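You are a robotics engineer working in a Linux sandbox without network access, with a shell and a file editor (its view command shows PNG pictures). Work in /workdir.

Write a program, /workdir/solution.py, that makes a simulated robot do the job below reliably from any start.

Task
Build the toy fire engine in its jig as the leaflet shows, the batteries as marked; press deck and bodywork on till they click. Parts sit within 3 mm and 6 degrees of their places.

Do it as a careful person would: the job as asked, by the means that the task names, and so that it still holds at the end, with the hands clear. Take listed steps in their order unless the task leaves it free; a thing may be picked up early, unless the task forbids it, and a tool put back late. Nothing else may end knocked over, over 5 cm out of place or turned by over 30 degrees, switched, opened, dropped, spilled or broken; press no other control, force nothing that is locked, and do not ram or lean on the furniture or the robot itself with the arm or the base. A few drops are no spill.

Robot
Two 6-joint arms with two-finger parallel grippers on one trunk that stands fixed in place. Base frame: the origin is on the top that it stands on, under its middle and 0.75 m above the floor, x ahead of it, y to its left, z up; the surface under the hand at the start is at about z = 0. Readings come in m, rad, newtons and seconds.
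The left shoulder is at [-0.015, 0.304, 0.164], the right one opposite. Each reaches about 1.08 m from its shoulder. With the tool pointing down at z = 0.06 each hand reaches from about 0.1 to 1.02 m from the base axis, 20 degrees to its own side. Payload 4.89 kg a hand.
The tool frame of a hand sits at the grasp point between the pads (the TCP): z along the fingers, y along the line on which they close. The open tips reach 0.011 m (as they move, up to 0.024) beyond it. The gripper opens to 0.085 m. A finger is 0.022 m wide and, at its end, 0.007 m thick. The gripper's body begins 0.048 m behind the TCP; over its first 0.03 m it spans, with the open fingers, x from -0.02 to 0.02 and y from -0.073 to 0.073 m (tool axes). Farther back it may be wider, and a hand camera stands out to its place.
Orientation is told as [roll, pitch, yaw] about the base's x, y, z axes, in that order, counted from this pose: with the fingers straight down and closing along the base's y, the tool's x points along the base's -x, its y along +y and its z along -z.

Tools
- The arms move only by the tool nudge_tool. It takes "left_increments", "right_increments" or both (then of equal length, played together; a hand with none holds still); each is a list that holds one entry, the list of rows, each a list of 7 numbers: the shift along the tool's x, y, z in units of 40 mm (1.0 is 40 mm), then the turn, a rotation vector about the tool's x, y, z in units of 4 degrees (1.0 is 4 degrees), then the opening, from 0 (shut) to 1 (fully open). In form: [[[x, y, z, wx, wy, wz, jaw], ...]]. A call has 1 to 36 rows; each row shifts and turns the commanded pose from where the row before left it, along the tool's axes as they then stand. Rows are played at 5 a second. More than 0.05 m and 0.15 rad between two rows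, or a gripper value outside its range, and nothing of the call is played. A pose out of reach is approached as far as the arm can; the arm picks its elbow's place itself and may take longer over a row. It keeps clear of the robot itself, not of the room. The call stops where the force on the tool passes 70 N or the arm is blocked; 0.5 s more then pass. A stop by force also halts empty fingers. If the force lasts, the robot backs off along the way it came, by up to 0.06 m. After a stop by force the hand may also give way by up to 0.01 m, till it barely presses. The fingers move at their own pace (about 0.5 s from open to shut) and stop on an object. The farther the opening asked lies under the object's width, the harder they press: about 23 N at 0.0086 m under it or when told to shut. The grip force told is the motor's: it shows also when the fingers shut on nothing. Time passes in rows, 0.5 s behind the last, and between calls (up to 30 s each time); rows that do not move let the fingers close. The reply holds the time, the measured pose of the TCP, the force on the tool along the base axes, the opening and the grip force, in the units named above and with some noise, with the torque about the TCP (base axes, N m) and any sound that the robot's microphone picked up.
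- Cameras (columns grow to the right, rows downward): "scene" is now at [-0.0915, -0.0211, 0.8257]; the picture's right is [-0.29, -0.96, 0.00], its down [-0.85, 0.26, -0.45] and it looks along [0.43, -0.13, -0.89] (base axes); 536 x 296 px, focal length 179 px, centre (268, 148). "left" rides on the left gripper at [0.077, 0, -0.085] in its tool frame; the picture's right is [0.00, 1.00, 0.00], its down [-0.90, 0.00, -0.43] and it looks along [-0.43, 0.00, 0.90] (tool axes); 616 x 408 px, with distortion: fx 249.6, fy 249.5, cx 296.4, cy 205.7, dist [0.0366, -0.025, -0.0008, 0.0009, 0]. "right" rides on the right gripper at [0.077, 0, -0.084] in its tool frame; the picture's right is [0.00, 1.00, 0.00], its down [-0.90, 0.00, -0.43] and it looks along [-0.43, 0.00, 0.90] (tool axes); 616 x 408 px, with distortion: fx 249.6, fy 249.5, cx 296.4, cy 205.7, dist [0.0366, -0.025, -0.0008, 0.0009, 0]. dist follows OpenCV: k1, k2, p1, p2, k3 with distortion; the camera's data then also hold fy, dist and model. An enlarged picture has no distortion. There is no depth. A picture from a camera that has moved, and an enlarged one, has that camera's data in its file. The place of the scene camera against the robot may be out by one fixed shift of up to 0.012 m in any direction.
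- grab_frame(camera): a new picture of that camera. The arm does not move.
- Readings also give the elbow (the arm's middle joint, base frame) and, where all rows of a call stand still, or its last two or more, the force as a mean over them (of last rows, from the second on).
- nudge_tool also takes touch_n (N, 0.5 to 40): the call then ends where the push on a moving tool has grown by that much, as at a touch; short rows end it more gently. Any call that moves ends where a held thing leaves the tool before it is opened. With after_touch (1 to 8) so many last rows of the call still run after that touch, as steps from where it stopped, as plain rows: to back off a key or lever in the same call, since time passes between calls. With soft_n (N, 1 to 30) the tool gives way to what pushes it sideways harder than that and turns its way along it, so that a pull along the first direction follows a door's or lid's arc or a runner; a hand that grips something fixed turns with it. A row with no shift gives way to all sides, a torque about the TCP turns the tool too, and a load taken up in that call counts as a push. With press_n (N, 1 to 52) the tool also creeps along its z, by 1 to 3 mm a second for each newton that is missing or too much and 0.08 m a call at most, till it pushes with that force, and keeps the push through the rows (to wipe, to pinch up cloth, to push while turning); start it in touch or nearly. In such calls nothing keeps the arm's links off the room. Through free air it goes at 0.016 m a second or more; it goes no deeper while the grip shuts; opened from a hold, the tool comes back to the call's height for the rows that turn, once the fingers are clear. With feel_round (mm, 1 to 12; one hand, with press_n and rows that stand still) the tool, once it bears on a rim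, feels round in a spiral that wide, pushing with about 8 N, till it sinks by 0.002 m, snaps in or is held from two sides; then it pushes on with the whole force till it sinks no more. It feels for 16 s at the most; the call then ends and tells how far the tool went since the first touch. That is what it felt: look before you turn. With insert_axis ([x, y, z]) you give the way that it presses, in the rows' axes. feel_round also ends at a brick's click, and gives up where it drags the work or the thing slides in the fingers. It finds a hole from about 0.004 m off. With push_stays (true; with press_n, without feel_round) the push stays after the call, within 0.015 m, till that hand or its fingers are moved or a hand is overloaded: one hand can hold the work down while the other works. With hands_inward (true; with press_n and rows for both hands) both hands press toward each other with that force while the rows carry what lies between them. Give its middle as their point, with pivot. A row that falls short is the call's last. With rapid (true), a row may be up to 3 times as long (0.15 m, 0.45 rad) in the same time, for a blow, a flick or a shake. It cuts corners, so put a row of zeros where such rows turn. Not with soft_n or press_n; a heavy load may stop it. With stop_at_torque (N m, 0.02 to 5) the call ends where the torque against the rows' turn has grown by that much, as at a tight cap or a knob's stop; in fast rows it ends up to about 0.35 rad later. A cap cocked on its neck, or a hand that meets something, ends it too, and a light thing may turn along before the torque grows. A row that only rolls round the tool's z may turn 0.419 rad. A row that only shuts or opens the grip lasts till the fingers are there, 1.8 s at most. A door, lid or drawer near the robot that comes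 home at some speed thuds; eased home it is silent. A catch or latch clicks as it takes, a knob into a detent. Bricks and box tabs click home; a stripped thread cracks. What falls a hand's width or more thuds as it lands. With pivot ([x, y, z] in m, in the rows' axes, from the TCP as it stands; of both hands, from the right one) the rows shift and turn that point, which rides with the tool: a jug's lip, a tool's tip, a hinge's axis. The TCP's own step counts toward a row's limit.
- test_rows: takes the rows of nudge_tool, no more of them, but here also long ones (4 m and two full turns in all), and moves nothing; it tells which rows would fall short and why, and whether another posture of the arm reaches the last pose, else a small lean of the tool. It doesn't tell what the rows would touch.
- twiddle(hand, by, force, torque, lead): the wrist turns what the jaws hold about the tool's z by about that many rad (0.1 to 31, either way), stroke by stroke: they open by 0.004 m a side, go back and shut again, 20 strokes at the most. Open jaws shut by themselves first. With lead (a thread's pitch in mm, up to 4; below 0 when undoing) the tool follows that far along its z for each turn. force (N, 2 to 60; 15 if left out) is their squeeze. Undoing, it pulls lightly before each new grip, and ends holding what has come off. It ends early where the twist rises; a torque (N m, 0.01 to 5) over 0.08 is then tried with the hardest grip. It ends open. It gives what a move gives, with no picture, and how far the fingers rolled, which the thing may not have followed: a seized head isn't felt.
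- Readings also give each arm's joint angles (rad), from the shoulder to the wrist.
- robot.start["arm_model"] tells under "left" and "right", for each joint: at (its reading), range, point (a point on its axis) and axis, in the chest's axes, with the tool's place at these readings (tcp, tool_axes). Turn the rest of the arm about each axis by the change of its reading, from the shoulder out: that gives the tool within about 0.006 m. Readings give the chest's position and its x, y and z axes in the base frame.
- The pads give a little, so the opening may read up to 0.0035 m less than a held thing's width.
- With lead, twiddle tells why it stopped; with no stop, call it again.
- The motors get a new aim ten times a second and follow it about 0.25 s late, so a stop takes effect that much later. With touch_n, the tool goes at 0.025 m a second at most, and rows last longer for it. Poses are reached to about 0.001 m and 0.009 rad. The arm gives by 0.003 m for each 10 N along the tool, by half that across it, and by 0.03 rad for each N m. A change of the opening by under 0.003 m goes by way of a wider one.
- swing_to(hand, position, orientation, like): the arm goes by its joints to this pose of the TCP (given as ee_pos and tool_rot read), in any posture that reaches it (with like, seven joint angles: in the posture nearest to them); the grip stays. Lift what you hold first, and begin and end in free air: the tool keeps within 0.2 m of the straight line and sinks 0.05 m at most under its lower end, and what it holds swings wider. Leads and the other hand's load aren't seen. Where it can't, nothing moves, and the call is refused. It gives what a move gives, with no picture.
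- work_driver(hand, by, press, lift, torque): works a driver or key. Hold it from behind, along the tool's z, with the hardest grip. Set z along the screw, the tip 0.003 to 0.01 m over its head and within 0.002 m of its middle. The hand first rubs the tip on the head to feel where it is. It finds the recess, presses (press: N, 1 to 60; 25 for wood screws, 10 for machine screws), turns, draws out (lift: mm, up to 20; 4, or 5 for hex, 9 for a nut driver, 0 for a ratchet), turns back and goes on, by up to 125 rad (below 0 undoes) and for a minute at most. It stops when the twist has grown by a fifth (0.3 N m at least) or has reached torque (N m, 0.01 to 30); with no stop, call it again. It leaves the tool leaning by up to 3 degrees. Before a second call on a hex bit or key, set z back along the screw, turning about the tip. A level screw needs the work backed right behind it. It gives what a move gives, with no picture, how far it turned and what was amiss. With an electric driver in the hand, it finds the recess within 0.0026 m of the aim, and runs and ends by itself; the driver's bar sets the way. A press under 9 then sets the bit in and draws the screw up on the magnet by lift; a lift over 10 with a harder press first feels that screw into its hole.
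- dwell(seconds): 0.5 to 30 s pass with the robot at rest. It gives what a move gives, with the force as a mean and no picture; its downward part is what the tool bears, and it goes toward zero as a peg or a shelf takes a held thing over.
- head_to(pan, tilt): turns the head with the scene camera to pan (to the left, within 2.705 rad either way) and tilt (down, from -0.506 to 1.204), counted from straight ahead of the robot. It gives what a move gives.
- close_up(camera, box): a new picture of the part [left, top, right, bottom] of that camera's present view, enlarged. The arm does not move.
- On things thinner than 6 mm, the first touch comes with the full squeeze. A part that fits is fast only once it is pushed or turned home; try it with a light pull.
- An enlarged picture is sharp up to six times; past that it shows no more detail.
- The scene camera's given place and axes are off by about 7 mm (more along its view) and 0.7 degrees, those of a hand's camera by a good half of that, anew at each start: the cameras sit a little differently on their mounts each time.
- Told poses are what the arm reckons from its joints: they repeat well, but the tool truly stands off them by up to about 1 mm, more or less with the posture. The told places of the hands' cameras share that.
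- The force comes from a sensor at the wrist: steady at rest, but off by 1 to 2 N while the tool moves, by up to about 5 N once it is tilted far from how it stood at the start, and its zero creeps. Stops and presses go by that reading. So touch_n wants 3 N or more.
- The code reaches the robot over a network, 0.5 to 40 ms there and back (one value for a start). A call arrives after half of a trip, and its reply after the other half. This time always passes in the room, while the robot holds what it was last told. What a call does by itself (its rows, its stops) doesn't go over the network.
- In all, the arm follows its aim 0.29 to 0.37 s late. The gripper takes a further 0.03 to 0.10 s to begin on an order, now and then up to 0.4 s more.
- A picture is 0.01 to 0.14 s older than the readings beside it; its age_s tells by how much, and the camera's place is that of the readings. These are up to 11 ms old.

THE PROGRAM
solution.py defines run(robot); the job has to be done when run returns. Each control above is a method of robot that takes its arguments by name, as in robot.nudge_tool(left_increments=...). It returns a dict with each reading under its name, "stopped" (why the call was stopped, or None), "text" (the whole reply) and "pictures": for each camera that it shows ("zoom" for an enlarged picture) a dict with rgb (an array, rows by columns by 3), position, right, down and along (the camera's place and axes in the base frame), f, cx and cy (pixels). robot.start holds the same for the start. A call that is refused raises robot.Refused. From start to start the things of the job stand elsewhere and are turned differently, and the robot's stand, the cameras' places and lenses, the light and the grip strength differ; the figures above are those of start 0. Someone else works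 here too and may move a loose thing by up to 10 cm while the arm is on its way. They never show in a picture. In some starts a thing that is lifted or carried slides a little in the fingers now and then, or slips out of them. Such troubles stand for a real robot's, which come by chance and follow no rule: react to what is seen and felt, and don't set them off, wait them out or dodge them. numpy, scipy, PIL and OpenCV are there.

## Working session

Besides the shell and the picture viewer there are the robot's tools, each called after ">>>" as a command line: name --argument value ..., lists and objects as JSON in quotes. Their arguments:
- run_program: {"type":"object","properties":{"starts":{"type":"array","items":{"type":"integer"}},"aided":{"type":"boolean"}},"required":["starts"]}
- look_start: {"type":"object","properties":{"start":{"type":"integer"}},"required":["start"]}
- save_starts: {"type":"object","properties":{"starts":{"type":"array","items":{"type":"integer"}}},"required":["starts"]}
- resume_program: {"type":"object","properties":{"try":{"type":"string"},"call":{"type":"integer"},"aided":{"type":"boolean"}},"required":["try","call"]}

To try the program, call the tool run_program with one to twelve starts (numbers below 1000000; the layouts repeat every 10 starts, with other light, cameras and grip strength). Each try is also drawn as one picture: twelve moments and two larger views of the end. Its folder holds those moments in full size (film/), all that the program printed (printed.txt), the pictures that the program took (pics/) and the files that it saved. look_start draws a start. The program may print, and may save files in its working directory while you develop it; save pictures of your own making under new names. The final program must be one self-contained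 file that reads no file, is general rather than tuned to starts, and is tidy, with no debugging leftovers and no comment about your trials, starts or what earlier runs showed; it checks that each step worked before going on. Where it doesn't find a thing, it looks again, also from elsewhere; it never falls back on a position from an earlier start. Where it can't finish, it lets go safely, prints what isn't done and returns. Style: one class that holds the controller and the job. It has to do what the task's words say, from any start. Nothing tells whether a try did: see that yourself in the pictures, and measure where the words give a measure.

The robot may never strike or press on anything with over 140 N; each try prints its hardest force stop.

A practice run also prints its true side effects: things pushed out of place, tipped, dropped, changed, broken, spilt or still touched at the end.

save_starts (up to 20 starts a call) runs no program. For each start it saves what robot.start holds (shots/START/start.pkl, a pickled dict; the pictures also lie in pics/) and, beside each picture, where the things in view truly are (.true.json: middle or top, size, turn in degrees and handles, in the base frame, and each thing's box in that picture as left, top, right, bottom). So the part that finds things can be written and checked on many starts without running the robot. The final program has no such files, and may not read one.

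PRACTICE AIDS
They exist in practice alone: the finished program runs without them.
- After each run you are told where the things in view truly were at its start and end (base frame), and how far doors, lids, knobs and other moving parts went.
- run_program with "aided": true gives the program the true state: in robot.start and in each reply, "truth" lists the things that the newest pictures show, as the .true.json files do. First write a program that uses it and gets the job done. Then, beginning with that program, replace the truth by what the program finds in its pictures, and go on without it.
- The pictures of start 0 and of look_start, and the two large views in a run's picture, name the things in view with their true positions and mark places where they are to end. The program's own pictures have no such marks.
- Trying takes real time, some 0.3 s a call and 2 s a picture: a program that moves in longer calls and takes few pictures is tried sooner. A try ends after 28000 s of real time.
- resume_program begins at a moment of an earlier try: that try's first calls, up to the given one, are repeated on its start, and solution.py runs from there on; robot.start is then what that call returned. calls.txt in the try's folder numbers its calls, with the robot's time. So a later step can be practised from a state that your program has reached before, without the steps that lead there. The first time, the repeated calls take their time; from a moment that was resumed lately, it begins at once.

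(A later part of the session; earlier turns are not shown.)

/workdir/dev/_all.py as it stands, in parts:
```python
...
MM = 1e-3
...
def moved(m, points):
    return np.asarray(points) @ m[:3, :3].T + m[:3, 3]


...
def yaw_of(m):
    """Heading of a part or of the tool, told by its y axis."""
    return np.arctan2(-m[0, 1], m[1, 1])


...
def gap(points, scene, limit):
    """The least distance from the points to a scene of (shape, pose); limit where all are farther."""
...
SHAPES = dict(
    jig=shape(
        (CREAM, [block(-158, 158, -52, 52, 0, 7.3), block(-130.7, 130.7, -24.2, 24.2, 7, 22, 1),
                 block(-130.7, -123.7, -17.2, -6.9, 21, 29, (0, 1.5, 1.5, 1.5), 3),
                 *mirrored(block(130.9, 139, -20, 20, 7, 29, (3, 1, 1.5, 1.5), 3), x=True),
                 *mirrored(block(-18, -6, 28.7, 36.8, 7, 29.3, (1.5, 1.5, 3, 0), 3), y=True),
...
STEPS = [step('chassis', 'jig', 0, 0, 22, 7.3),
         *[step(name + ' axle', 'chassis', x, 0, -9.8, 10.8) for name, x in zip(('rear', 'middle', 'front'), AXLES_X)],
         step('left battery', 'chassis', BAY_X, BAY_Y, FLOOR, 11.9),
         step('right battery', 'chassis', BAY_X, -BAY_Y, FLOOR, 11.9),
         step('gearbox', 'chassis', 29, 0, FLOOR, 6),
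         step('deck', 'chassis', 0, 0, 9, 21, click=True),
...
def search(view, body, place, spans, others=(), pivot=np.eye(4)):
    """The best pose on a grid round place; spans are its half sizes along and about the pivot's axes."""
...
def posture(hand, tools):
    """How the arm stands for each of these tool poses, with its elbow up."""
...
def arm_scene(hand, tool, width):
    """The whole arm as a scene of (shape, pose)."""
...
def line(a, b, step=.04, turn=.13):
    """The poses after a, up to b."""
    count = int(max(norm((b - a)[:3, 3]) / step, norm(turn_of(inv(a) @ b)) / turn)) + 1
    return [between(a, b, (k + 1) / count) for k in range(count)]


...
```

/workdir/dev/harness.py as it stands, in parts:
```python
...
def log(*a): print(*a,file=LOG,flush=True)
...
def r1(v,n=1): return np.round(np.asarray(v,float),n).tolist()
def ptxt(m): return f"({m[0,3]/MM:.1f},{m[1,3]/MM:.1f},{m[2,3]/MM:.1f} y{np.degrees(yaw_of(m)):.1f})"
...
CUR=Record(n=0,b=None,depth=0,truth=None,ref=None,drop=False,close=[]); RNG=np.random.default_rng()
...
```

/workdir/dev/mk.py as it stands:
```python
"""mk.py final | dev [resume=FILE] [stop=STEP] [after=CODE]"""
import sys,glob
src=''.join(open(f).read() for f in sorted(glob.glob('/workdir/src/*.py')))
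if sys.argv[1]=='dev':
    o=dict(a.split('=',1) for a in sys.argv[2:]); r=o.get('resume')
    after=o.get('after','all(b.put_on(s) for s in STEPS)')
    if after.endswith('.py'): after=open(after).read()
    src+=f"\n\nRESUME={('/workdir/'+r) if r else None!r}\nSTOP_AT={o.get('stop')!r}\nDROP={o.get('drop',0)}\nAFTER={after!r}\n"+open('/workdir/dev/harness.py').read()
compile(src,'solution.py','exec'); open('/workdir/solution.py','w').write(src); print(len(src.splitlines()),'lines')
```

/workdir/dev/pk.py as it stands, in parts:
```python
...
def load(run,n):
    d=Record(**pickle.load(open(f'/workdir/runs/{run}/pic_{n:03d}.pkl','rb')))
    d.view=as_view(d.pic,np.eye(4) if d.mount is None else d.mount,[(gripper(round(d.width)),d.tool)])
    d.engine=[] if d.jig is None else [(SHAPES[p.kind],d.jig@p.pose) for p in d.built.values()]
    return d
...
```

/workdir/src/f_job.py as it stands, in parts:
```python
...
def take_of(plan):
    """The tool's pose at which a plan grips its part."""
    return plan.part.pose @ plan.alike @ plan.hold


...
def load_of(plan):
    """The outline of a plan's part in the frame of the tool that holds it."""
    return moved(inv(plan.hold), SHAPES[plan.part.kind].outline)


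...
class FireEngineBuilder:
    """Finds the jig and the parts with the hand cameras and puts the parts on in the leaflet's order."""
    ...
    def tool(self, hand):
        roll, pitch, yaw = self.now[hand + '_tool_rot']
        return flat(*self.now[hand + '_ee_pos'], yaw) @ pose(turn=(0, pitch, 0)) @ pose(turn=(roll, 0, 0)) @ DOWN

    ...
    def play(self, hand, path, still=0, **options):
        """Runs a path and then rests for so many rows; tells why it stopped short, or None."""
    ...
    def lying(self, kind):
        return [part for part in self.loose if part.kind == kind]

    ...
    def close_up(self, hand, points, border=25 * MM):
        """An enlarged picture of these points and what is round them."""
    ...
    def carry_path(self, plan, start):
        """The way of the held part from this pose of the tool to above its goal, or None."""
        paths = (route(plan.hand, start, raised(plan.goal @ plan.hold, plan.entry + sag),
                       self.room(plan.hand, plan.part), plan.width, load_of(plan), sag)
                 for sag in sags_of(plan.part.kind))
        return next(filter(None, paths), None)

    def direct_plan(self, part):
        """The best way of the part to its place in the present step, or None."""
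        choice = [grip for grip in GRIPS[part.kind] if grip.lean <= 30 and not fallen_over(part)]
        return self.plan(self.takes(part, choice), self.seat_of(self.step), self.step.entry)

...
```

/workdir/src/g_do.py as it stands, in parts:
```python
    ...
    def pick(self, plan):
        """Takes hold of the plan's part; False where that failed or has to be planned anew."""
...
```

```bash
cd /workdir && grep -B16 -A4 "put back tank" runs/027_start147/log.txt | grep -v "rec \|close_up" | cut -c1-260; echo; grep -B3 "carry failed gearbox" runs/027_start147/log.txt | cut -c1-300; echo; awk '/^== deck/,/^== left reel/' runs/027_start148/log.txt | grep "PICK\|TRUE held\|nudge r [23][0-9] " | cut -c1-170; echo;  grep -B14 "put back axle" runs/027_start144/log.txt | grep -v "rec \|close_up"| cut -c1-200
```

```text
356 t558.9 nudge r 12  (371.4,-770.7,104.7 y-62.0) F [-0.3, 0.4, 0.7] w72.5 g0 
   TRUE loose tank [0.4, 0.7, -0.1] yaw -0.1 tilt 0
359 t560.3 nudge r 2  (371.3,-770.6,85.3 y-60.9) F [-0.6, 0.2, 0.7] w72.5 g0 
360 t563.0 nudge r 3 {'touch_n': 4} (371.3,-770.7,41.5 y-60.9) F [-0.5, 0.9, 0.7] w72.5 g0 
361 t564.1 nudge r 1  (371.3,-770.7,41.5 y-60.9) F [-0.3, 1.0, 0.5] w59.1 g0 
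362 t565.2 nudge r 1  (371.3,-770.7,41.6 y-60.9) F [-0.3, 0.3, 1.3] w56.0 g26 
364 t570.1 nudge r 20  (275.2,-501.8,137.9 y-91.3) F [5.4, -2.0, 3.4] w56.3 g26 the right upper arm leant on something, up to 15 N
   fit 365 tank d [0.3, 0.0, 0.0] [-0.0, -0.0, 0.0] q 0.01
   fit 365 tank d [-0.8, 0.1, 5.8] [-0.1, -12.6, -0.2] q 0.12
   fit 365 tank d [-0.0, 0.0, -10.3] [-0.1, 0.4, -0.2] q 0.15
   fit 365 tank d [-0.9, -0.0, -6.1] [-0.0, 11.0, -0.0] q 0.09
   TRUE held tank [5.3, 0.3, 13.3] yaw -0.7 tilt 32
put back tank 365
366 t574.8 nudge r 17  (373.4,-770.5,77.2 y-60.7) F [-0.3, 0.5, 0.0] w56.0 g26 the right upper arm leant on something, up to 16 N
367 t579.1 nudge r 21 {'touch_n': 4} (373.2,-770.5,45.2 y-60.7) F [-0.4, 0.4, 1.3] w56.0 g26 stopped in row 19 (right hand): TOUCH
368 t580.2 nudge r 1  (373.8,-769.7,45.4 y-60.7) F [-0.8, 0.5, 0.7] w61.3 g0 
369 t581.8 nudge r 4  (373.3,-769.6,108.2 y-60.7) F [-0.7, 1.0, -0.3] w61.3 g0 

237 t384.7 nudge r 1  (481.0,-161.3,32.3 y119.3) F [-0.1, 0.7, 0.9] w26.0 g28 
238 t386.1 nudge r 1  (481.0,-161.3,32.3 y119.3) F [-0.1, 0.9, 0.7] w30.8 g0 
239 t387.6 nudge r 4  (480.4,-161.5,93.9 y119.3) F [-0.3, 0.5, -0.4] w30.8 g0 
carry failed gearbox 239 

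  PICK deck right cost 1.6 lean 10 room 6.0 at (148.7,-622.7,0.0 y134.0) goal (275.6,-279.3,31.0 y-89.9) tilt 0 w 56
299 t500.6 nudge r 33  (274.8,-281.8,130.9 y89.9) F [-0.9, 0.6, 0.4] w56.0 g23 
   TRUE held deck [-1.8, -0.2, -0.9] yaw 0.1 tilt 25
301 t507.7 nudge r 29  (148.1,-625.3,79.7 y-44.6) F [2.5, -14.3, 0.9] w56.8 g25 
302 t510.1 nudge r 30 {'touch_n': 4} (146.5,-624.3,64.9 y-43.9) F [-2.3, -1.5, -1.1] w57.2 g25 stopped in row 9 (right hand): TOUCH
  PICK deck right cost 1.8 lean 10 room 6.0 at (149.1,-623.5,0.5 y133.8) goal (275.6,-279.3,31.0 y-89.9) tilt 0 w 56
306 t520.1 nudge r 31  (148.2,-621.8,91.5 y133.4) F [-0.8, 0.6, -0.2] w72.0 g0 
314 t533.5 nudge r 32  (276.8,-280.7,132.8 y-90.1) F [-0.9, 8.1, 8.4] w56.0 g23 
   TRUE held deck [3.9, 0.2, -1.1] yaw 0.1 tilt 32
316 t540.4 nudge r 28  (155.3,-614.5,78.2 y130.6) F [-0.5, -0.6, 1.2] w56.0 g23 
317 t546.7 nudge r 30 {'touch_n': 4} (154.6,-613.7,24.7 y130.7) F [-1.4, 1.1, 0.1] w56.0 g24 stopped in row 29 (right hand): TOUCH
  PICK deck right cost 2.2 lean 20 room 6.0 at (157.2,-615.1,0.9 y130.7) goal (275.6,-279.3,31.0 y-89.9) tilt 0 w 56
321 t557.3 nudge r 34  (157.1,-615.1,91.4 y-49.3) F [-1.2, 0.3, -0.6] w72.4 g0 
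329 t571.1 nudge r 34  (276.1,-278.9,132.5 y89.8) F [-0.6, 2.3, 4.2] w56.0 g23 
   TRUE held deck [-2.7, 0.1, -1.8] yaw 0.2 tilt 31
331 t578.4 nudge r 30  (159.0,-621.6,82.1 y-47.4) F [3.2, -16.5, 1.1] w60.0 g25 
332 t580.2 nudge r 30 {'touch_n': 4} (159.4,-625.4,74.6 y-46.7) F [1.7, -9.4, -1.4] w58.4 g25 stopped in row 6 (right hand): TOUCH
  PICK deck right cost 2.5 lean 20 room 6.0 at (156.8,-615.3,1.0 y130.7) goal (275.6,-279.3,31.0 y-89.9) tilt 0 w 56
336 t592.3 nudge r 33  (157.5,-616.1,92.2 y130.9) F [-0.9, 0.4, -0.7] w72.4 g0 
339 t600.5 nudge r 36  (185.7,-706.1,261.1 y-12.7) F [-1.4, 1.3, -0.7] w85.2 g0 
  PICK deck right cost 1.2 lean 10 room 6.0 at (155.0,-643.9,0.0 y137.3) goal (275.6,-279.3,31.0 y-89.9) tilt 0 w 56
366 t646.2 nudge r 32  (274.8,-281.8,130.2 y90.2) F [-0.7, 0.7, -0.1] w56.0 g23 
   TRUE held deck [0.7, -0.2, -0.0] yaw -0.2 tilt 0
370 t655.1 nudge r 20 {'touch_n': 3} (275.6,-284.1,57.1 y90.1) F [-0.7, 0.5, 1.2] w56.0 g23 stopped in row 12 (right hand): TOUCH

73 t148.4 nudge r 36  (423.2,206.2,94.5 y125.1) F [0.4, 0.3, 0.2] w29.5 g0 
74 t149.2 nudge r 1  (423.2,206.1,94.6 y125.0) F [0.6, 0.2, -0.1] w29.5 g0 
   TRUE loose axle [0.1, 0.3, 0.4] yaw -0.1 tilt 0
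77 t150.5 nudge r 2  (424.3,206.7,76.6 y125.1) F [0.5, 0.9, -0.2] w29.5 g0 
78 t152.1 nudge r 2 {'touch_n': 4} (424.8,206.7,56.4 y125.0) F [0.1, 0.4, 0.1] w29.5 g0 
79 t153.2 nudge r 1  (424.9,206.7,56.4 y125.0) F [-0.2, 0.5, -0.1] w16.8 g0 
80 t154.2 nudge r 1  (424.9,206.7,56.4 y125.0) F [-0.1, 0.9, 0.3] w13.7 g29 
82 t158.7 nudge r 19  (238.6,-167.2,93.3 y90.4) F [0.0, 0.7, -0.7] w13.7 g30 
   fit 83 axle d [-1.3, -0.2, -0.0] [-0.0, 0.0, -0.0] q 0.23
   fit 83 axle d [-0.1, -0.1, -4.9] [0.1, 0.0, -0.1] q 0.25
   TRUE held axle [-3.5, 0.4, -0.3] yaw -0.4 tilt 11
put back axle 83
```

```bash
cd /workdir && ls runs/027_start148/state_* | tr '\n' ' '; grep "== deck" runs/027_start148/log.txt; cat > /tmp/exp1.py <<'E'
b.step=STEPS[7]
plan=b.direct_plan(b.lying('deck')[0]); b.pick(plan)
path=b.carry_path(plan,b.aim['right'])
fine=[q for p0,p1 in zip([b.aim['right']]+path,path[:12]) if norm(p0-p1)>1e-6 for q in line(p0,p1,.016)]
for q in fine:
    b.play('right',[q],still=2)
    v=b.close_up('right',moved(b.tool('right')@inv(plan.hold),SHAPES['deck'].corners))
    T=[t for t in CUR.truth if t['name']=='deck']
    print(CUR.n,ptxt(b.tool('right')),r1(b.now['right_force']),r1(b.now['right_moment'],2),T[0]['tilt'] if T else None,[int(gap(moved(q,load_of(plan)),[s],.1)/MM) for s in arm_scene('right',q,56)[:3]])
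E
n=$(grep "== deck" runs/027_start148/log.txt | sed 's/.*call \([0-9]*\),.*/\1/'); echo $n; python dev/mk.py dev resume=runs/027_start148/state_$n.pkl after=/tmp/exp1.py
```

```text
runs/027_start148/state_036.pkl runs/027_start148/state_096.pkl runs/027_start148/state_121.pkl runs/027_start148/state_143.pkl runs/027_start148/state_165.pkl runs/027_start148/state_187.pkl runs/027_start148/state_232.pkl runs/027_start148/state_267.pkl runs/027_start148/state_289.pkl runs/027_start148/state_379.pkl runs/027_start148/state_401.pkl runs/027_start148/state_423.pkl runs/027_start148/state_450.pkl runs/027_start148/state_473.pkl runs/027_start148/state_496.pkl runs/027_start148/state_518.pkl runs/027_start148/state_541.pkl == deck (call 289, t 482, wall 466)
289
2015 lines
```

>>> resume_program --try "027_start148" --call 289 --aided true

```text
start 148: the program ran to its end; ended at 523 s after 52 calls; force stops 0; side effects: fe deck is still touched; picture: runs/028_start148/film.png
truly, at the start (base frame, m): chassis middle [0.165, 0.004, 0.015], turned 82.0 degrees; wheel axle middle [0.232, 0.224, 0.022], turned -89.0 degrees; wheel axle middle [0.313, -0.027, 0.024], turned 160.0 degrees; wheel axle middle [0.491, 0.124, 0.022], turned -141.0 degrees; drive gearbox middle [0.368, -0.178, 0.011], turned -76.0 degrees; penlight battery middle [0.47, -0.147, 0.012], turned 12.0 degrees; penlight battery middle [0.48, -0.192, 0.012], turned 12.0 degrees; bench seat middle [0.196, -0.243, 0.017], turned 90.0 degrees; hose reel middle [0.43, -0.33, 0.01], turned -117.0 degrees; hose reel middle [0.404, -0.084, 0.01], turned -11.0 degrees; deck middle [0.147, -0.622, 0.018], turned 134.0 degrees; light bar middle [0.355, -0.293, 0.008], turned -44.0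 degrees; tank body middle [0.522, -0.508, 0.029], turned 2.0 degrees; turntable middle [0.381, -0.407, 0.012], turned 173.0 degrees; ladder middle [0.113, -0.272, 0.006], turned 112.0 degrees; leaflet middle [0.624, -0.21, 0.133], turned -91.0 degrees
truly, at the end (base frame, m): chassis middle [0.276, -0.279, 0.037], turned -90.0 degrees; wheel axle middle [0.276, -0.166, 0.034], turned -90.0 degrees; wheel axle middle [0.276, -0.379, 0.034], turned 90.0 degrees; wheel axle middle [0.276, -0.238, 0.034], turned -90.0 degrees; drive gearbox middle [0.276, -0.309, 0.037], turned -90.0 degrees; penlight battery middle [0.291, -0.202, 0.033], turned -90.0 degrees; penlight battery middle [0.262, -0.201, 0.033], turned 90.0 degrees; bench seat middle [0.196, -0.243, 0.017], turned 90.0 degrees; hose reel middle [0.43, -0.33, 0.01], turned -117.0 degrees; hose reel middle [0.404, -0.084, 0.01], turned -11.0 degrees; deck middle [0.23, -0.626, 0.17], turned 157.0 degrees; cab middle [0.334, -0.583, 0.029], turned -110.0 degrees; light bar middle [0.355, -0.293, 0.008], turned -44.0 degrees; tank body middle [0.522, -0.508, 0.029], turned 2.0 degrees; turntable middle [0.381, -0.407, 0.012], turned 173.0 degrees; ladder middle [0.24, -0.008, 0.006], turned 90.0 degrees
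299 (147.6,-621.9,36.8 y-46.3) [0.0, -0.5, -2.6] [-0.31, -0.26, 0.0] 1 [12, 93, 100]
301 (147.7,-622.4,49.7 y-46.1) [-0.6, -1.2, -2.9] [-0.25, -0.22, 0.12] 5 [12, 82, 92]
303 (147.4,-621.8,63.4 y-45.8) [-2.4, -0.6, -3.3] [-0.27, -0.17, 0.26] 11 [18, 73, 83]
305 (147.2,-622.3,76.6 y-45.7) [-2.4, -1.9, -3.2] [-0.37, -0.12, 0.38] 16 [25, 65, 75]
307 (148.0,-621.9,89.2 y-46.1) [-2.4, -2.8, -2.8] [-0.37, -0.2, 0.35] 21 [25, 57, 67]
309 (147.6,-621.7,101.4 y-46.4) [-2.1, 0.0, -3.6] [-0.36, -0.19, 0.17] 25 [25, 49, 59]
311 (147.6,-622.0,114.6 y-46.3) [-0.7, -0.4, -1.5] [-0.18, -0.1, 0.09] 27 [25, 41, 51]
313 (147.4,-622.1,127.7 y-46.3) [-1.4, 0.0, -1.5] [-0.1, -0.2, 0.02] 27 [25, 35, 45]
315 (146.9,-621.3,140.4 y-46.3) [-1.3, 0.7, -1.7] [-0.11, -0.17, 0.01] 27 [25, 30, 47]
317 (147.0,-621.5,153.8 y-46.3) [-0.9, 0.7, -1.3] [-0.1, -0.15, 0.01] 27 [25, 27, 44]
319 (147.8,-621.9,165.4 y-46.3) [-0.7, 0.5, -1.8] [-0.05, -0.09, 0.01] 27 [25, 23, 47]
321 (147.3,-621.5,179.3 y-45.9) [-0.7, 0.2, -1.2] [-0.02, -0.09, 0.0] 27 [25, 22, 53]
323 (152.5,-633.3,178.5 y-45.9) [-0.9, 0.3, -1.2] [-0.04, -0.13, 0.0] 27 [37, 34, 63]
325 (157.5,-644.6,178.9 y-45.9) [-1.1, 1.0, -1.5] [-0.12, -0.15, 0.01] 27 [50, 46, 73]
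327 (162.5,-656.8,178.2 y-46.3) [-0.9, 1.0, -1.1] [-0.14, -0.14, 0.01] 27 [62, 58, 81]
329 (167.7,-668.1,178.3 y-46.3) [-0.8, 0.9, -0.8] [-0.11, -0.13, 0.01] 27 [74, 70, 91]
331 (178.7,-661.6,178.9 y-42.2) [-1.4, 0.4, -0.8] [-0.04, -0.23, -0.01] 28 [74, 71, 94]
333 (190.7,-655.8,179.2 y-38.7) [-1.1, 0.5, -0.8] [-0.08, -0.18, 0.01] 28 [75, 73, 97]
335 (201.6,-649.9,178.7 y-34.5) [-0.7, 0.3, -0.7] [-0.04, -0.14, 0.0] 28 [75, 75, 98]
337 (212.6,-642.7,178.7 y-30.8) [-1.0, 0.6, -0.8] [-0.07, -0.17, 0.01] 28 [75, 77, 99]
339 (222.9,-634.2,178.8 y-27.1) [-0.7, 0.4, -0.9] [-0.06, -0.12, 0.01] 27 [77, 77, 100]
341 (233.4,-627.2,179.1 y-23.4) [-0.4, 0.5, -0.8] [-0.07, -0.07, 0.02] 27 [79, 78, 100]
calls 341 t 522.6 wall 79
```

```bash
cd /workdir && python - <<'E'
import cv2,numpy as np,pickle
ims=[pickle.load(open(f'runs/028_start148/pic_{n}.pkl','rb'))['pic']['rgb'][...,::-1] for n in (292,299,305,313)]
ims=[(255*(i/255.)**.55).astype(np.uint8) for i in ims]
cv2.imwrite('/tmp/m.png',np.vstack([np.hstack(ims[:2]),np.hstack(ims[2:])]))
E
```

```text
(no output)
```

View /tmp/m.png

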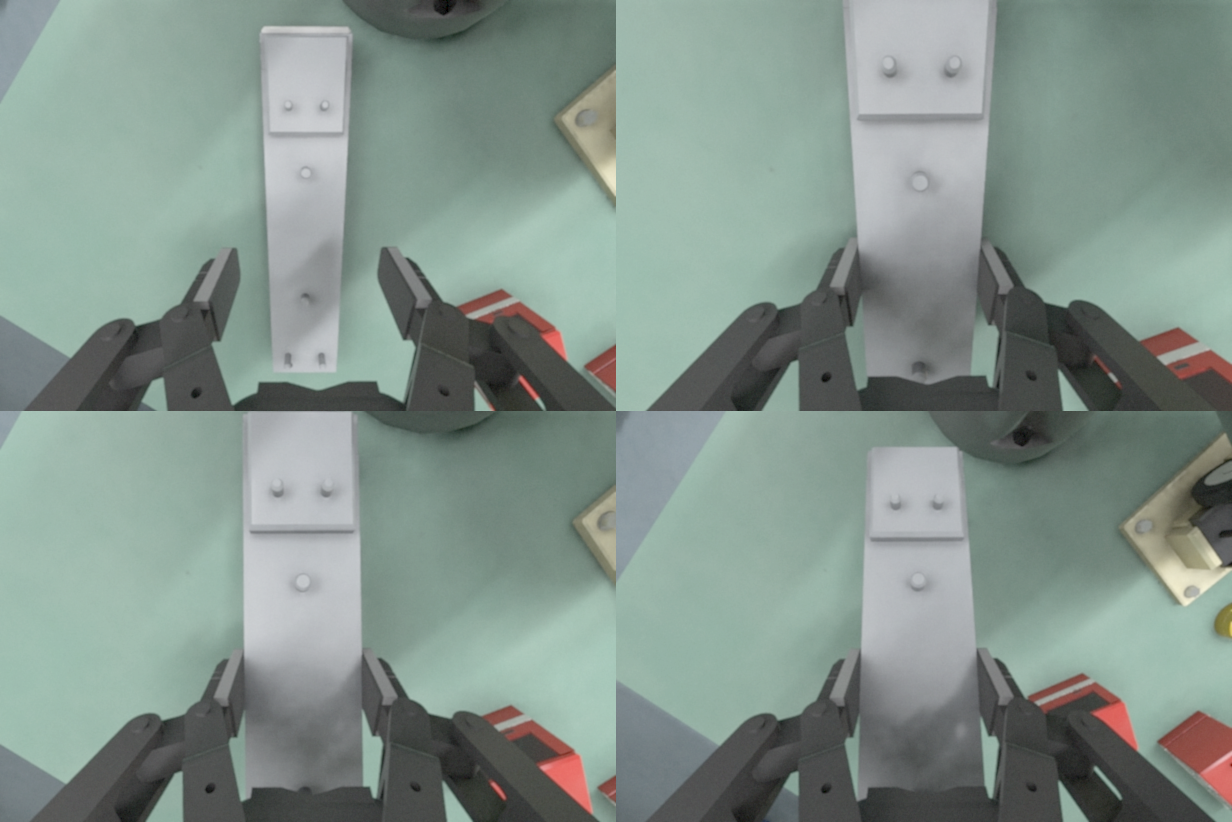

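```bash
cd /workdir && export OMP_NUM_THREADS=1 OPENBLAS_NUM_THREADS=1; grep "== tank" runs/027_start147/log.txt; grep "PICK tank" runs/027_start147/log.txt; grep -h "leant on" runs/*/log.txt | cut -c1-170 | head; cat > /tmp/t3.py <<'E'
import glob,pickle,sys,re
exec(''.join(open(f).read() for f in sorted(glob.glob(f'/workdir/src/*.py'))))
n=re.search(r'== tank \(call (\d+)',open('/workdir/runs/027_start147/log.txt').read())[1]
d=pickle.load(open(f'/workdir/runs/027_start147/state_{n}.pkl','rb'))
b=FireEngineBuilder.__new__(FireEngineBuilder); vars(b).update(d); b.step=STEPS[11]
plan=b.direct_plan(b.lying('tank')[0])
path=b.carry_path(plan,take_of(plan)); load=load_of(plan)
print(plan.cost,np.round(inv(plan.hold)[:3,3]/MM))
for p in path[-9:]:
    a=posture('right',p[None]); sh=a.top+a.inward[0]; u=(a.elbow[0]-a.top)/.425; w=a.inward[0]/.138; v=np.cross(w,u)
    P=(moved(p,load)-sh)@np.array([u,v,w]).T; k=norm(P,axis=1).argmin()
    print(np.round(p[:3,3]/MM), round(np.degrees(yaw_of(p))),'lift',round(np.degrees(a.lift[0])),'nearest (along,side,out)',np.round(P[k]/MM),round(norm(P[k])/MM))
E
python /tmp/t3.py
```

```text
== tank (call 354, t 554, wall 569)
  PICK tank right cost 1.3 lean 10 room 6.0 at (358.4,-745.7,0.0 y-61.9) goal (274.2,-473.5,52.0 y-90.3) tilt 0 w 56
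  PICK tank right cost 1.4 lean 10 room 6.0 at (358.2,-746.0,0.1 y-60.9) goal (274.2,-473.5,52.0 y-90.3) tilt 0 w 56
262 t413.3 nudge l 31  (669.6,15.9,323.9 y76.5) F [-0.3, 1.1, -0.1] w85.2 g0 the left wrist leant on something, up to 30 N | stopped in row 12 (left hand): the force on t
477 t724.8 nudge r 13  (219.3,-889.0,94.9 y-21.7) F [-0.8, -0.1, 0.9] w42.3 g0 the right upper arm leant on something, up to 36 N | heard: pop | hardest press of base, tr
480 t726.1 nudge r 2  (218.9,-888.3,44.6 y-21.7) F [-0.4, -0.1, 0.9] w42.3 g0 the right upper arm leant on something, up to 30 N | hardest press of base, trunk or arm so 
481 t727.8 nudge r 2 {'touch_n': 4} (218.6,-888.0,25.5 y-21.7) F [-0.3, -0.3, 0.8] w42.3 g0 the right upper arm leant on something, up to 6 N | hardest press of base, tru
482 t728.9 nudge r 1  (218.6,-888.0,25.5 y-21.7) F [-0.3, 0.2, 0.6] w26.0 g20 the right upper arm leant on something, up to 4 N | hardest press of base, trunk or arm so f
484 t734.7 nudge r 25  (275.0,-427.7,153.2 y-89.7) F [0.1, -0.1, 0.2] w26.0 g20 the right upper arm leant on something, up to 7 N | hardest press of base, trunk or arm so
364 t570.1 nudge r 20  (275.2,-501.8,137.9 y-91.3) F [5.4, -2.0, 3.4] w56.3 g26 the right upper arm leant on something, up to 15 N
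366 t574.8 nudge r 17  (373.4,-770.5,77.2 y-60.7) F [-0.3, 0.5, 0.0] w56.0 g26 the right upper arm leant on something, up to 16 N
1.3115460171032707 [20.  0. 46.]
[ 330. -654.  212.] -69 lift 104 nearest (along,side,out) [-50. 223. -18.] 229
[ 316. -616.  212.] -73 lift 110 nearest (along,side,out) [-59. 178.  -8.] 188
[ 302. -577.  212.] -78 lift 117 nearest (along,side,out) [-61. 134.   4.] 147
[ 288. -539.  212.] -83 lift 124 nearest (along,side,out) [-55.  92.  19.] 109
[ 274. -501.  212.] -90 lift 132 nearest (along,side,out) [-42.  56.  36.] 78
[ 274. -501.  212.] -90 lift 132 nearest (along,side,out) [-42.  56.  36.] 78
[ 274. -501.  187.] -90 lift 131 nearest (along,side,out) [-46.  52.  36.] 78
[ 274. -501.  161.] -90 lift 131 nearest (along,side,out) [-46.  52.  36.] 78
[ 274. -501.  136.] -90 lift 129 nearest (along,side,out) [-64.  37.  36.] 83
```

```bash
cd /workdir; ls; wc -l src/*.py; cat src/e_arm.py
```

```text
dev
final_v1.py
pics
runs
shots
solution.py
src
src_bak1
src_bak2
src_bak3
src_bak4
src_bak5
start0
   154 src/a_geom.py
   144 src/b_parts.py
   192 src/c_vision.py
   287 src/d_find.py
   308 src/e_arm.py
   454 src/f_job.py
   335 src/g_do.py
  1874 total


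# ---------------------------------------------------------------- the robot's build

SIDE = dict(left=1, right=-1)
DOWN = pose(turn=(0, PI, 0))
CAMERA = pose((.0767, 0, -.085), (0, -.445, 0)) @ flat(yaw=PI / 2)
JAW, RELEASE = 85, 5     # the full opening, and by how much more than its width a part is let go (mm)
PAD = 4                  # how far behind the fingertips a part is held (mm)
SHORT = 1.2 * MM         # how far above its place a part may be let go
LIMB = .062              # the room that the arm's links need round their middle lines
WELL_CLEAR = .015        # the room that the hand likes to have on its way
STROKE = shape((BLACK, [block(-11, 11, -50, 50, 0, 25)]))       # what the fingertips pass through as they move


def other(hand):
    return 'left' if hand == 'right' else 'right'


def base_of(hand):
    return np.array([.06, .42 * SIDE[hand], 0])


def fingertip(width):
    """How far (mm) the tips reach beyond the TCP at this opening (mm)."""
    return np.sqrt(57 ** 2 - (width / 2 - 5.5) ** 2) - 32.6


@lru_cache(None)
def gripper(width):
    """The hand in its tool frame, at an opening in whole mm."""
    tip, half = fingertip(width), width / 2

    def slab(x, *outline):
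        return np.array([(s * x, y, z) for s in (1, -1) for y, z in outline], float)

    finger = [block(-11, 11, half, half + 7.5, tip - 37.5, tip),
              slab(8, (half + 7, tip - 5), (half + 14.5, tip - 11), (half + 14.5, tip - 45), (half + 7, tip - 45)),
              slab(14, (half + 4, tip - 40), (half + 16, tip - 38), (half + 32, tip - 52), (half + 31, tip - 64),
                   (73, -80), (66, -95), (30, -85)),
              slab(20, (half + 1, tip - 47), (half + 8, tip - 41), (half + 14, tip - 48), (19, -84), (6, -80))]
    body = [block(-20, 20, -22, 22, -78, -52), lathe(0, 0, [(38, -145), (38, -90), (30, -62)], sides=12),
            lathe(0, 0, [(45, -300), (45, -145)], sides=12)]
    return shape((BLACK, [half for solid in finger for half in mirrored(solid, y=True)] + body),
                 (DARK, [block(38, 100, -25, 25, -125, -95)]))


def under_tips(width):
    """What the fingertips have come down on, in the tool frame, at this opening (mm)."""
    tip = fingertip(width)
    return shape((GREY, mirrored(block(-11, 11, width / 2, width / 2 + 7.5, tip, tip + 9), y=True)))


def grips(width, tips, xs=(0,), ys=(0,), yaws=(0,), lean=50, cost=0.):
    """Ways to hold a part, the best first, as the tool's pose in its frame. The fingertips come down to the
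    height tips (mm), and the hand may lean (degrees)."""
    def hold(x, y, yaw, tilt):
        pads = flat(x * MM, y * MM, (tips + PAD * np.cos(tilt) + 11 * abs(np.sin(tilt))) * MM, yaw)
        return pads @ pose(turn=(0, tilt, 0)) @ DOWN @ flat(z=(PAD - fingertip(width)) * MM)

    return [Record(width=width, lean=abs(tilt), hold=hold(x, y, *np.radians([yaw + flip, tilt])),
                   cost=cost + .4 * rank + (tilt / 10) ** 2 * .35 + .4 * bool(tilt))
            for rank, x in enumerate(xs) for y in ys for yaw in yaws for flip in (0, 180)
            for tilt in range(-lean, lean + 1, 10)]


# The grips that leave the fingers room where the part is put on.
GRIPS = dict(
    chassis=grips(56, 1.5, xs=(8, 28, -32, 46, -55)), axle=grips(14, 32.5, ys=(36, -36), lean=0),
    battery=grips(14, 4.3, xs=(0, 3, -3), lean=30), gearbox=grips(25.6, 8, xs=(-5, -25, 8)),
    deck=grips(56, 3, xs=(5, 28, 50)),
    reel=grips(26, 1.5, yaws=(90,)), seat=grips(40, 1.5) + grips(22, 1.5, yaws=(90,), cost=1),
    tank=grips(56, 20, xs=(0, 25, -20)), cab=grips(56, 26),
    turntable=grips(38, 1.5) + grips(38, 1.5, yaws=(45, 90, 135), cost=.4),
    lightbar=grips(14, 1.5, yaws=(90,)) + grips(44, 1.5, cost=.3), ladder=grips(26, 1.5, xs=(-40, -64, -15, 10)))

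# Further ones, to fetch a part out of a tight spot.
SPARE_GRIPS = dict(
    chassis=grips(56, 1.5, xs=(75, -80, 115, -115), cost=3),
    axle=grips(43.4, 15, ys=(36, -36), yaws=(90,), lean=0, cost=1) + grips(11.2, 17, yaws=(90,), lean=0, cost=2),
    battery=grips(14, 5.3, xs=(16, -16), lean=30, cost=1) + grips(50, 3, yaws=(90,), lean=30, cost=2),
    gearbox=grips(25.6, 13, xs=(-5, -45), cost=1) + grips(19.6, 10, xs=(45,), cost=2),
    deck=grips(56, 11, xs=(5, -35, 50, -75, 85, -115, 115), cost=2), reel=grips(26, 10, cost=1),
    seat=grips(40, 7, cost=1) + grips(7, 20, xs=(-7.5,), yaws=(90,), cost=2),
    tank=grips(56, 34, xs=(0, 30, -30, 58, -58), cost=1), cab=grips(62, 30, yaws=(90,), cost=1) + grips(56, 42, cost=1),
    turntable=grips(38, 7, yaws=(0, 45, 90, 135), cost=1), lightbar=grips(14, 7, ys=(0, 14, -14), yaws=(90,), cost=1),
    ladder=grips(26, 5, xs=(-10, 30, -70, 70), cost=2))


def pinches(width, across, *centres, depths=(6, 1, -3), yaws=(0,)):
    """Ways to hold a part between two faces from any side: the pads close along that axis of it, and the tips
    reach so deep beyond one of these points (mm)."""
    axis = dict(x=flat(yaw=PI / 2), y=flat(), z=pose(turn=(PI / 2, 0, 0)))[across]
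    return [Record(width=width, cost=4 + .7 * rank, hold=flat(*np.multiply(centre, MM), np.radians(yaw)) @ axis
                   @ pose(turn=(0, angle, 0)) @ flat(yaw=flip) @ flat(z=(depth - fingertip(width)) * MM))
            for centre in centres for yaw in yaws for angle in np.arange(36) * PI / 18 for flip in (0, PI)
            for rank, depth in enumerate(depths)]


# Those for a part that has fallen over, or that lies out of reach of the others.
PINCHES = dict(
    chassis=pinches(56, 'y', (120, 0, 4), (-120, 0, 4)) + pinches(8.8, 'z', (10, 26, 4.4), (10, -26, 4.4), depths=(5,)),
    axle=(pinches(43.4, 'x', (0, 36, 21.7), (0, -36, 21.7), depths=(6,))
          + pinches(14, 'y', (0, 36, 21.7), (0, -36, 21.7), depths=(-11,))),
    battery=pinches(14, 'y', (0, 0, 7)),
    gearbox=(pinches(25.6, 'y', (-48, 0, 10)) + pinches(19.6, 'y', (48, 0, 10))
             + pinches(21.4, 'z', (0, 5, 10.7), (0, -5, 10.7), depths=(4, 0))),
    deck=pinches(56, 'y', (115, 0, 10), (-115, 0, 10)) + pinches(21, 'z', (0, 18, 10.5), (0, -18, 10.5), depths=(4,)),
    reel=pinches(26, 'y', (0, 0, 9.8)), seat=pinches(40, 'y', (-2, 0, 10)) + pinches(22, 'x', (0, 0, 9)),
    tank=pinches(56, 'y', (50, 0, 22), (-50, 0, 22)) + pinches(44, 'z', (0, 16, 22), (0, -16, 22), depths=(4,)),
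    cab=pinches(56, 'y', (0, 0, 26), depths=(-6,)) + pinches(62, 'x', (0, 0, 22), depths=(-6,)),
    turntable=pinches(38, 'y', (0, 0, 7), yaws=range(0, 180, 20)),
    lightbar=pinches(44, 'y', (0, 0, 7), depths=(3, 0, -2)) + pinches(14, 'x', (0, 0, 7)),
    ladder=pinches(26, 'y', (-72, 0, 6), (72, 0, 6)) + pinches(12, 'z', (-45, 9, 6), (-45, -9, 6), depths=(4, 1)))


def above_mat(tool, *widths):
    return all(moved(tool, gripper(round(width)).corners)[:, 2].min() > .7 * MM for width in widths)


def least_tilt(body, hold, width):
    """A part's pose on the mat, as nearly upright as the hand that holds it so can put it; None if it cannot."""
    axis, lean = np.cross(hold[:3, 2], (0, 0, -1)) + 1e-9, np.arccos(np.clip(-hold[2, 2], -1, 1))
    for steepest in np.radians([70, 60, 50, 40]):
        lie = pose(turn=axis / norm(axis) * max(lean - steepest, 0))
        corner = body.corners[np.argmin(moved(lie, body.corners)[:, 2])]
        lie = shifted(lie, corner * (1, 1, 0) - moved(lie, corner))
        if above_mat(lie @ hold, width, width + RELEASE):
            return lie
    return None


def column(radius, z0, z1, x=0, y=0):
    return lathe(x, y, [(radius, z0), (radius, z1)], sides=16)


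MAST = shape((DARK, [column(54, 0, 100, -5), block(-70, 30, -40, 40, 100, 800)]))
WALL = shape((GREY, [block(730, 800, -1500, 1500, 0, 1500)]))      # the hands never work beyond the bench's back
MAST_AXIS = np.array([[(-.02, 0, 0)], [(-.02, 0, .8)]])
FOOT = shape((DARK, [column(76, 0, 25), column(63, 25, 230)]))
SHOULDER = shape((DARK, [column(62, 0, 210)]))
UPPER_ARM, FOREARM = (shape((GREY, [column(radius, -radius, length + radius)]))
                      for radius, length in ((62, 425), (50, 392)))


def posture(hand, tools):
    """How the arm stands for each of these tool poses, with its elbow up."""
    top = base_of(hand) + (0, 0, .164)
    wrist = tools[:, :3, 3] - .242 * tools[:, :3, 2] - top
    radius = norm(wrist[:, :2], axis=1)
    heading = np.arctan2(wrist[:, 1], wrist[:, 0]) + SIDE[hand] * np.arcsin(np.minimum(.134 / radius, 1))
    ahead = np.column_stack([np.cos(heading), np.sin(heading), 0 * heading])
    across = np.cross((0, 0, 1), ahead)
    link = np.cross(tools[:, :3, 2], across)
    link /= norm(link, axis=1)[:, None]
    out, up = ((wrist - .1 * link) * ahead).sum(1), (wrist - .1 * link)[:, 2]
    span = np.hypot(out, up)
    lift = np.arctan2(up, out) + np.arccos(np.clip((.425 ** 2 - .392 ** 2 + span ** 2) / (.85 * span), -1, 1))
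    elbow = top + .425 * (np.cos(lift)[:, None] * ahead + np.outer(np.sin(lift), (0, 0, 1)))
    inward = -.138 * SIDE[hand] * across
    return Record(heading=heading, radius=radius, span=span, lift=lift, top=top, inward=inward, elbow=elbow,
                  wrist=top + out[:, None] * ahead + np.outer(up, (0, 0, 1)),
                  roll=np.arctan2(-(link * tools[:, :3, 1]).sum(1), -(link * tools[:, :3, 0]).sum(1)))


def to_segment(points, a, b):
    """Distances from the points (n x k x 3) to one segment for each n."""
    a, b = np.broadcast_arrays(a, b)
    way, points = (b - a)[:, None], points - a[:, None]
    along = np.clip((points * way).sum(-1) / (way * way).sum(-1), 0, 1)
    return norm(points - along[..., None] * way, axis=-1)


def arm_allows(hand, tools, width=None, load=None):
    """Whether the arm reaches all the poses and stays off the robot itself, with the hand so far open (mm) and
    with these points (tool frame) as its load."""
    tools = np.array(tools)
    arm = posture(hand, tools)
    if not ((arm.radius > .16) & (arm.span > .155) & (arm.span < .8) & (arm.lift < 3.1)
            & (np.abs(arm.roll) < 2.98) & (np.abs(arm.heading) < 2.9)).all():
        return False
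    if width is None:
        return True
    shoulder, points = arm.top + arm.inward, gripper(round(width)).outline[::7]
    own, mast = [(base_of(hand)[None], arm.top), (arm.top, shoulder), (shoulder, arm.elbow + arm.inward)], MAST_AXIS
    tests = [(points, .09, own), (points, .091, [mast]), (CAMERA[None, :3, 3], .1, [(arm.elbow, arm.wrist)]),
             *([] if load is None else [(load[::3], .074, own)])]
    return all(to_segment(swept(tools, points).reshape(len(tools), -1, 3), *link).min() > room
               for points, room, links in tests for link in links)


def limbs_clear(hand, tools, scene):
    """Whether the arm's links and the rim of its shoulder stay off the bench and the scene at these tool poses."""
    tools = np.array(tools)
    arm = posture(hand, tools)
    chain = [arm.top + 1.15 * arm.inward, arm.elbow + arm.inward, arm.elbow, arm.wrist, arm.wrist + arm.inward,
             tools[:, :3, 3] - .242 * tools[:, :3, 2]]
    points = np.concatenate([np.linspace(a, b, 7).reshape(-1, 3) for a, b in zip(chain, chain[1:])])
    rim = np.concatenate([arm.top + 1.42 * arm.inward + np.cross(arm.inward, (0, 0, .326 * np.sin(angle)))
                          - (0, 0, .045 * np.cos(angle)) for angle in np.linspace(-1.2, 1.2, 9)])
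    return points[:, 2].min() > LIMB and gap(points, scene, LIMB) >= LIMB and gap(rim, scene, .02) >= .02


def laid_along(a, b):
    """A pose at a whose z axis points at b."""
    way = (b - a) / norm(b - a)
    axis = np.cross((0, 0, 1), way) + 1e-9
    return pose(a, axis / norm(axis) * np.arccos(way[2]))


def arm_scene(hand, tool, width):
    """The whole arm as a scene of (shape, pose)."""
    arm = posture(hand, tool[None])
    inward, elbow = arm.inward[0], arm.elbow[0]
    return [(FOOT, pose(base_of(hand))), (SHOULDER, laid_along(arm.top, arm.top + inward)),
            (UPPER_ARM, laid_along(arm.top + inward, elbow + inward)), (FOREARM, laid_along(elbow, arm.wrist[0])),
            (gripper(round(width)), tool)]


def aside(hand, bearing):
    """A pose for the idle hand, high up and so far round its base to the outer side."""
    return pose(base_of(hand)) @ flat(yaw=bearing * SIDE[hand]) @ flat(.42, 0, .36) @ DOWN


def viewpoint(target, distance, yaw, slant=0., toward=0.):
    """The tool's pose whose camera looks at the target, its sight slanted from the vertical to the heading toward."""
    tilt = pose(turn=(slant * np.sin(toward), -slant * np.cos(toward), 0))
    return pose(target) @ tilt @ flat(z=distance, yaw=yaw + PI / 2) @ pose(turn=(PI, 0, 0)) @ inv(CAMERA)


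# ---------------------------------------------------------------- paths (lists of tool poses, one for each row)

def line(a, b, step=.04, turn=.13):
    """The poses after a, up to b."""
    count = int(max(norm((b - a)[:3, 3]) / step, norm(turn_of(inv(a) @ b)) / turn)) + 1
    return [between(a, b, (k + 1) / count) for k in range(count)]


def leg(a, b):
    return line(a, b, .03) if norm(a - b) > 1e-4 else []


def raised(tool, height):
    return shifted(tool, (0, 0, height))


def backed(tool, height):
    """The tool drawn up by this height, in the plane of its pads."""
    way = (0, 0, 1) - tool[2, 1] * tool[:3, 1]
    return shifted(tool, way * height / max(way[2], .5))


def swing(hand, a, b, radius):
    """From a to b, straight where that keeps the radius from the arm's base, and never rolling through its stop."""
    base, arm = base_of(hand), posture(hand, np.array([a, b]))
    ends = np.array([a[:3, 3], b[:3, 3]]) - base
    bearing, far = np.arctan2(ends[:, 1], ends[:, 0]), norm(ends[:, :2], axis=1)
    yaw = arm.heading + arm.roll + wrap(np.array([yaw_of(a), yaw_of(b)]) - arm.heading - arm.roll)
    tilts = [flat(yaw=-turn) @ shifted(end, -end[:3, 3]) for turn, end in zip(yaw, (a, b))]
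    u = np.linspace(0, 1, 400)
    arc = min(abs(bearing[1] - bearing[0]), 2.8) / PI
    chord = np.sinc(arc) / ((1 - u) * np.sinc((1 - u) * arc) / far[0] + u * np.sinc(u * arc) / far[1])
    angle = np.interp(u, (0, 1), bearing)
    xy = np.maximum(chord, radius)[:, None] * np.column_stack([np.cos(angle), np.sin(angle)])
    bend = turn_of(inv(tilts[0]) @ tilts[1])
    effort = np.maximum(np.hypot(norm(np.diff(xy, axis=0), axis=1), (ends[1, 2] - ends[0, 2]) / 399) / .044,
                        (abs(yaw[1] - yaw[0]) + norm(bend)) / 399 / .135)
    effort = np.concatenate([[0], np.cumsum(effort + 1e-9)])
    path = [flat(np.interp(v, u, xy[:, 0]) + base[0], np.interp(v, u, xy[:, 1]) + base[1],
                 np.interp(v, (0, 1), ends[:, 2]), np.interp(v, (0, 1), yaw)) @ tilts[0] @ pose(turn=bend * v)
            for v in np.interp(np.linspace(0, effort[-1], int(effort[-1]) + 2), effort, u)]
    return leg(a, path[0]) + path[1:] + leg(path[-1], b)


def swept(tools, points):
    tools = np.array(tools)
    return (points @ tools[:, :3, :3].transpose(0, 2, 1) + tools[:, None, :3, 3]).reshape(-1, 3)


def shaft_gap(tool, width, height, scene):
    """The room round the hand as it comes down to this pose from that height above it."""
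    points = gripper(round(width)).outline
    least = gap(moved(tool, points), scene, 6 * MM)
    return least and gap(swept([backed(tool, z) for z in np.arange(0, height, .008) + .008], points), scene, least)


def route(hand, start, goal, scene, width, load=STROKE.outline, sag=0.):
    """A path up, over and down that keeps the hand, so far open (mm), and the points of its load (tool frame),
    which may sag so far, well clear of the scene, or else as clear as can be; None if there is none."""
    points = np.concatenate([gripper(round(width)).outline, load, load - sag * goal[2, :3]])
    below = max(tool[2, 3] - moved(tool, points)[:, 2].min() for tool in (start, goal))
    path, widest = None, 3 * MM
    for height in (.07, .1, .135, .2):
        a, b = (raised(tool, max(height + below - tool[2, 3], 0)) for tool in (start, goal))
        for radius, front in ((0, 0), (.27, 0), (.33, 0), (0, .23), (.39, 0), (.33, .23)):
            c, d = (shifted(tool, (max(front - tool[0, 3], 0) * (front and abs(tool[1, 3]) < .3), 0, 0))
                    for tool in (a, b))
            up, over, down = leg(start, a), leg(a, c) + swing(hand, c, d, radius) + leg(d, b), leg(b, goal)
            checked = up[1:] + over + down
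            if not (arm_allows(hand, checked, width, load) and limbs_clear(hand, checked, scene)):
                continue
            tools = [between(q, p, third / 3) for p, q in zip([a, *over], over) for third in range(3)]
            room = gap(swept(tools, points), scene, WELL_CLEAR)
            if room > widest:
                path, widest = up + up[-1:] + over + (over[-1:] + down if down else []), room + MM
            if widest >= WELL_CLEAR:
                return path
    return path
```

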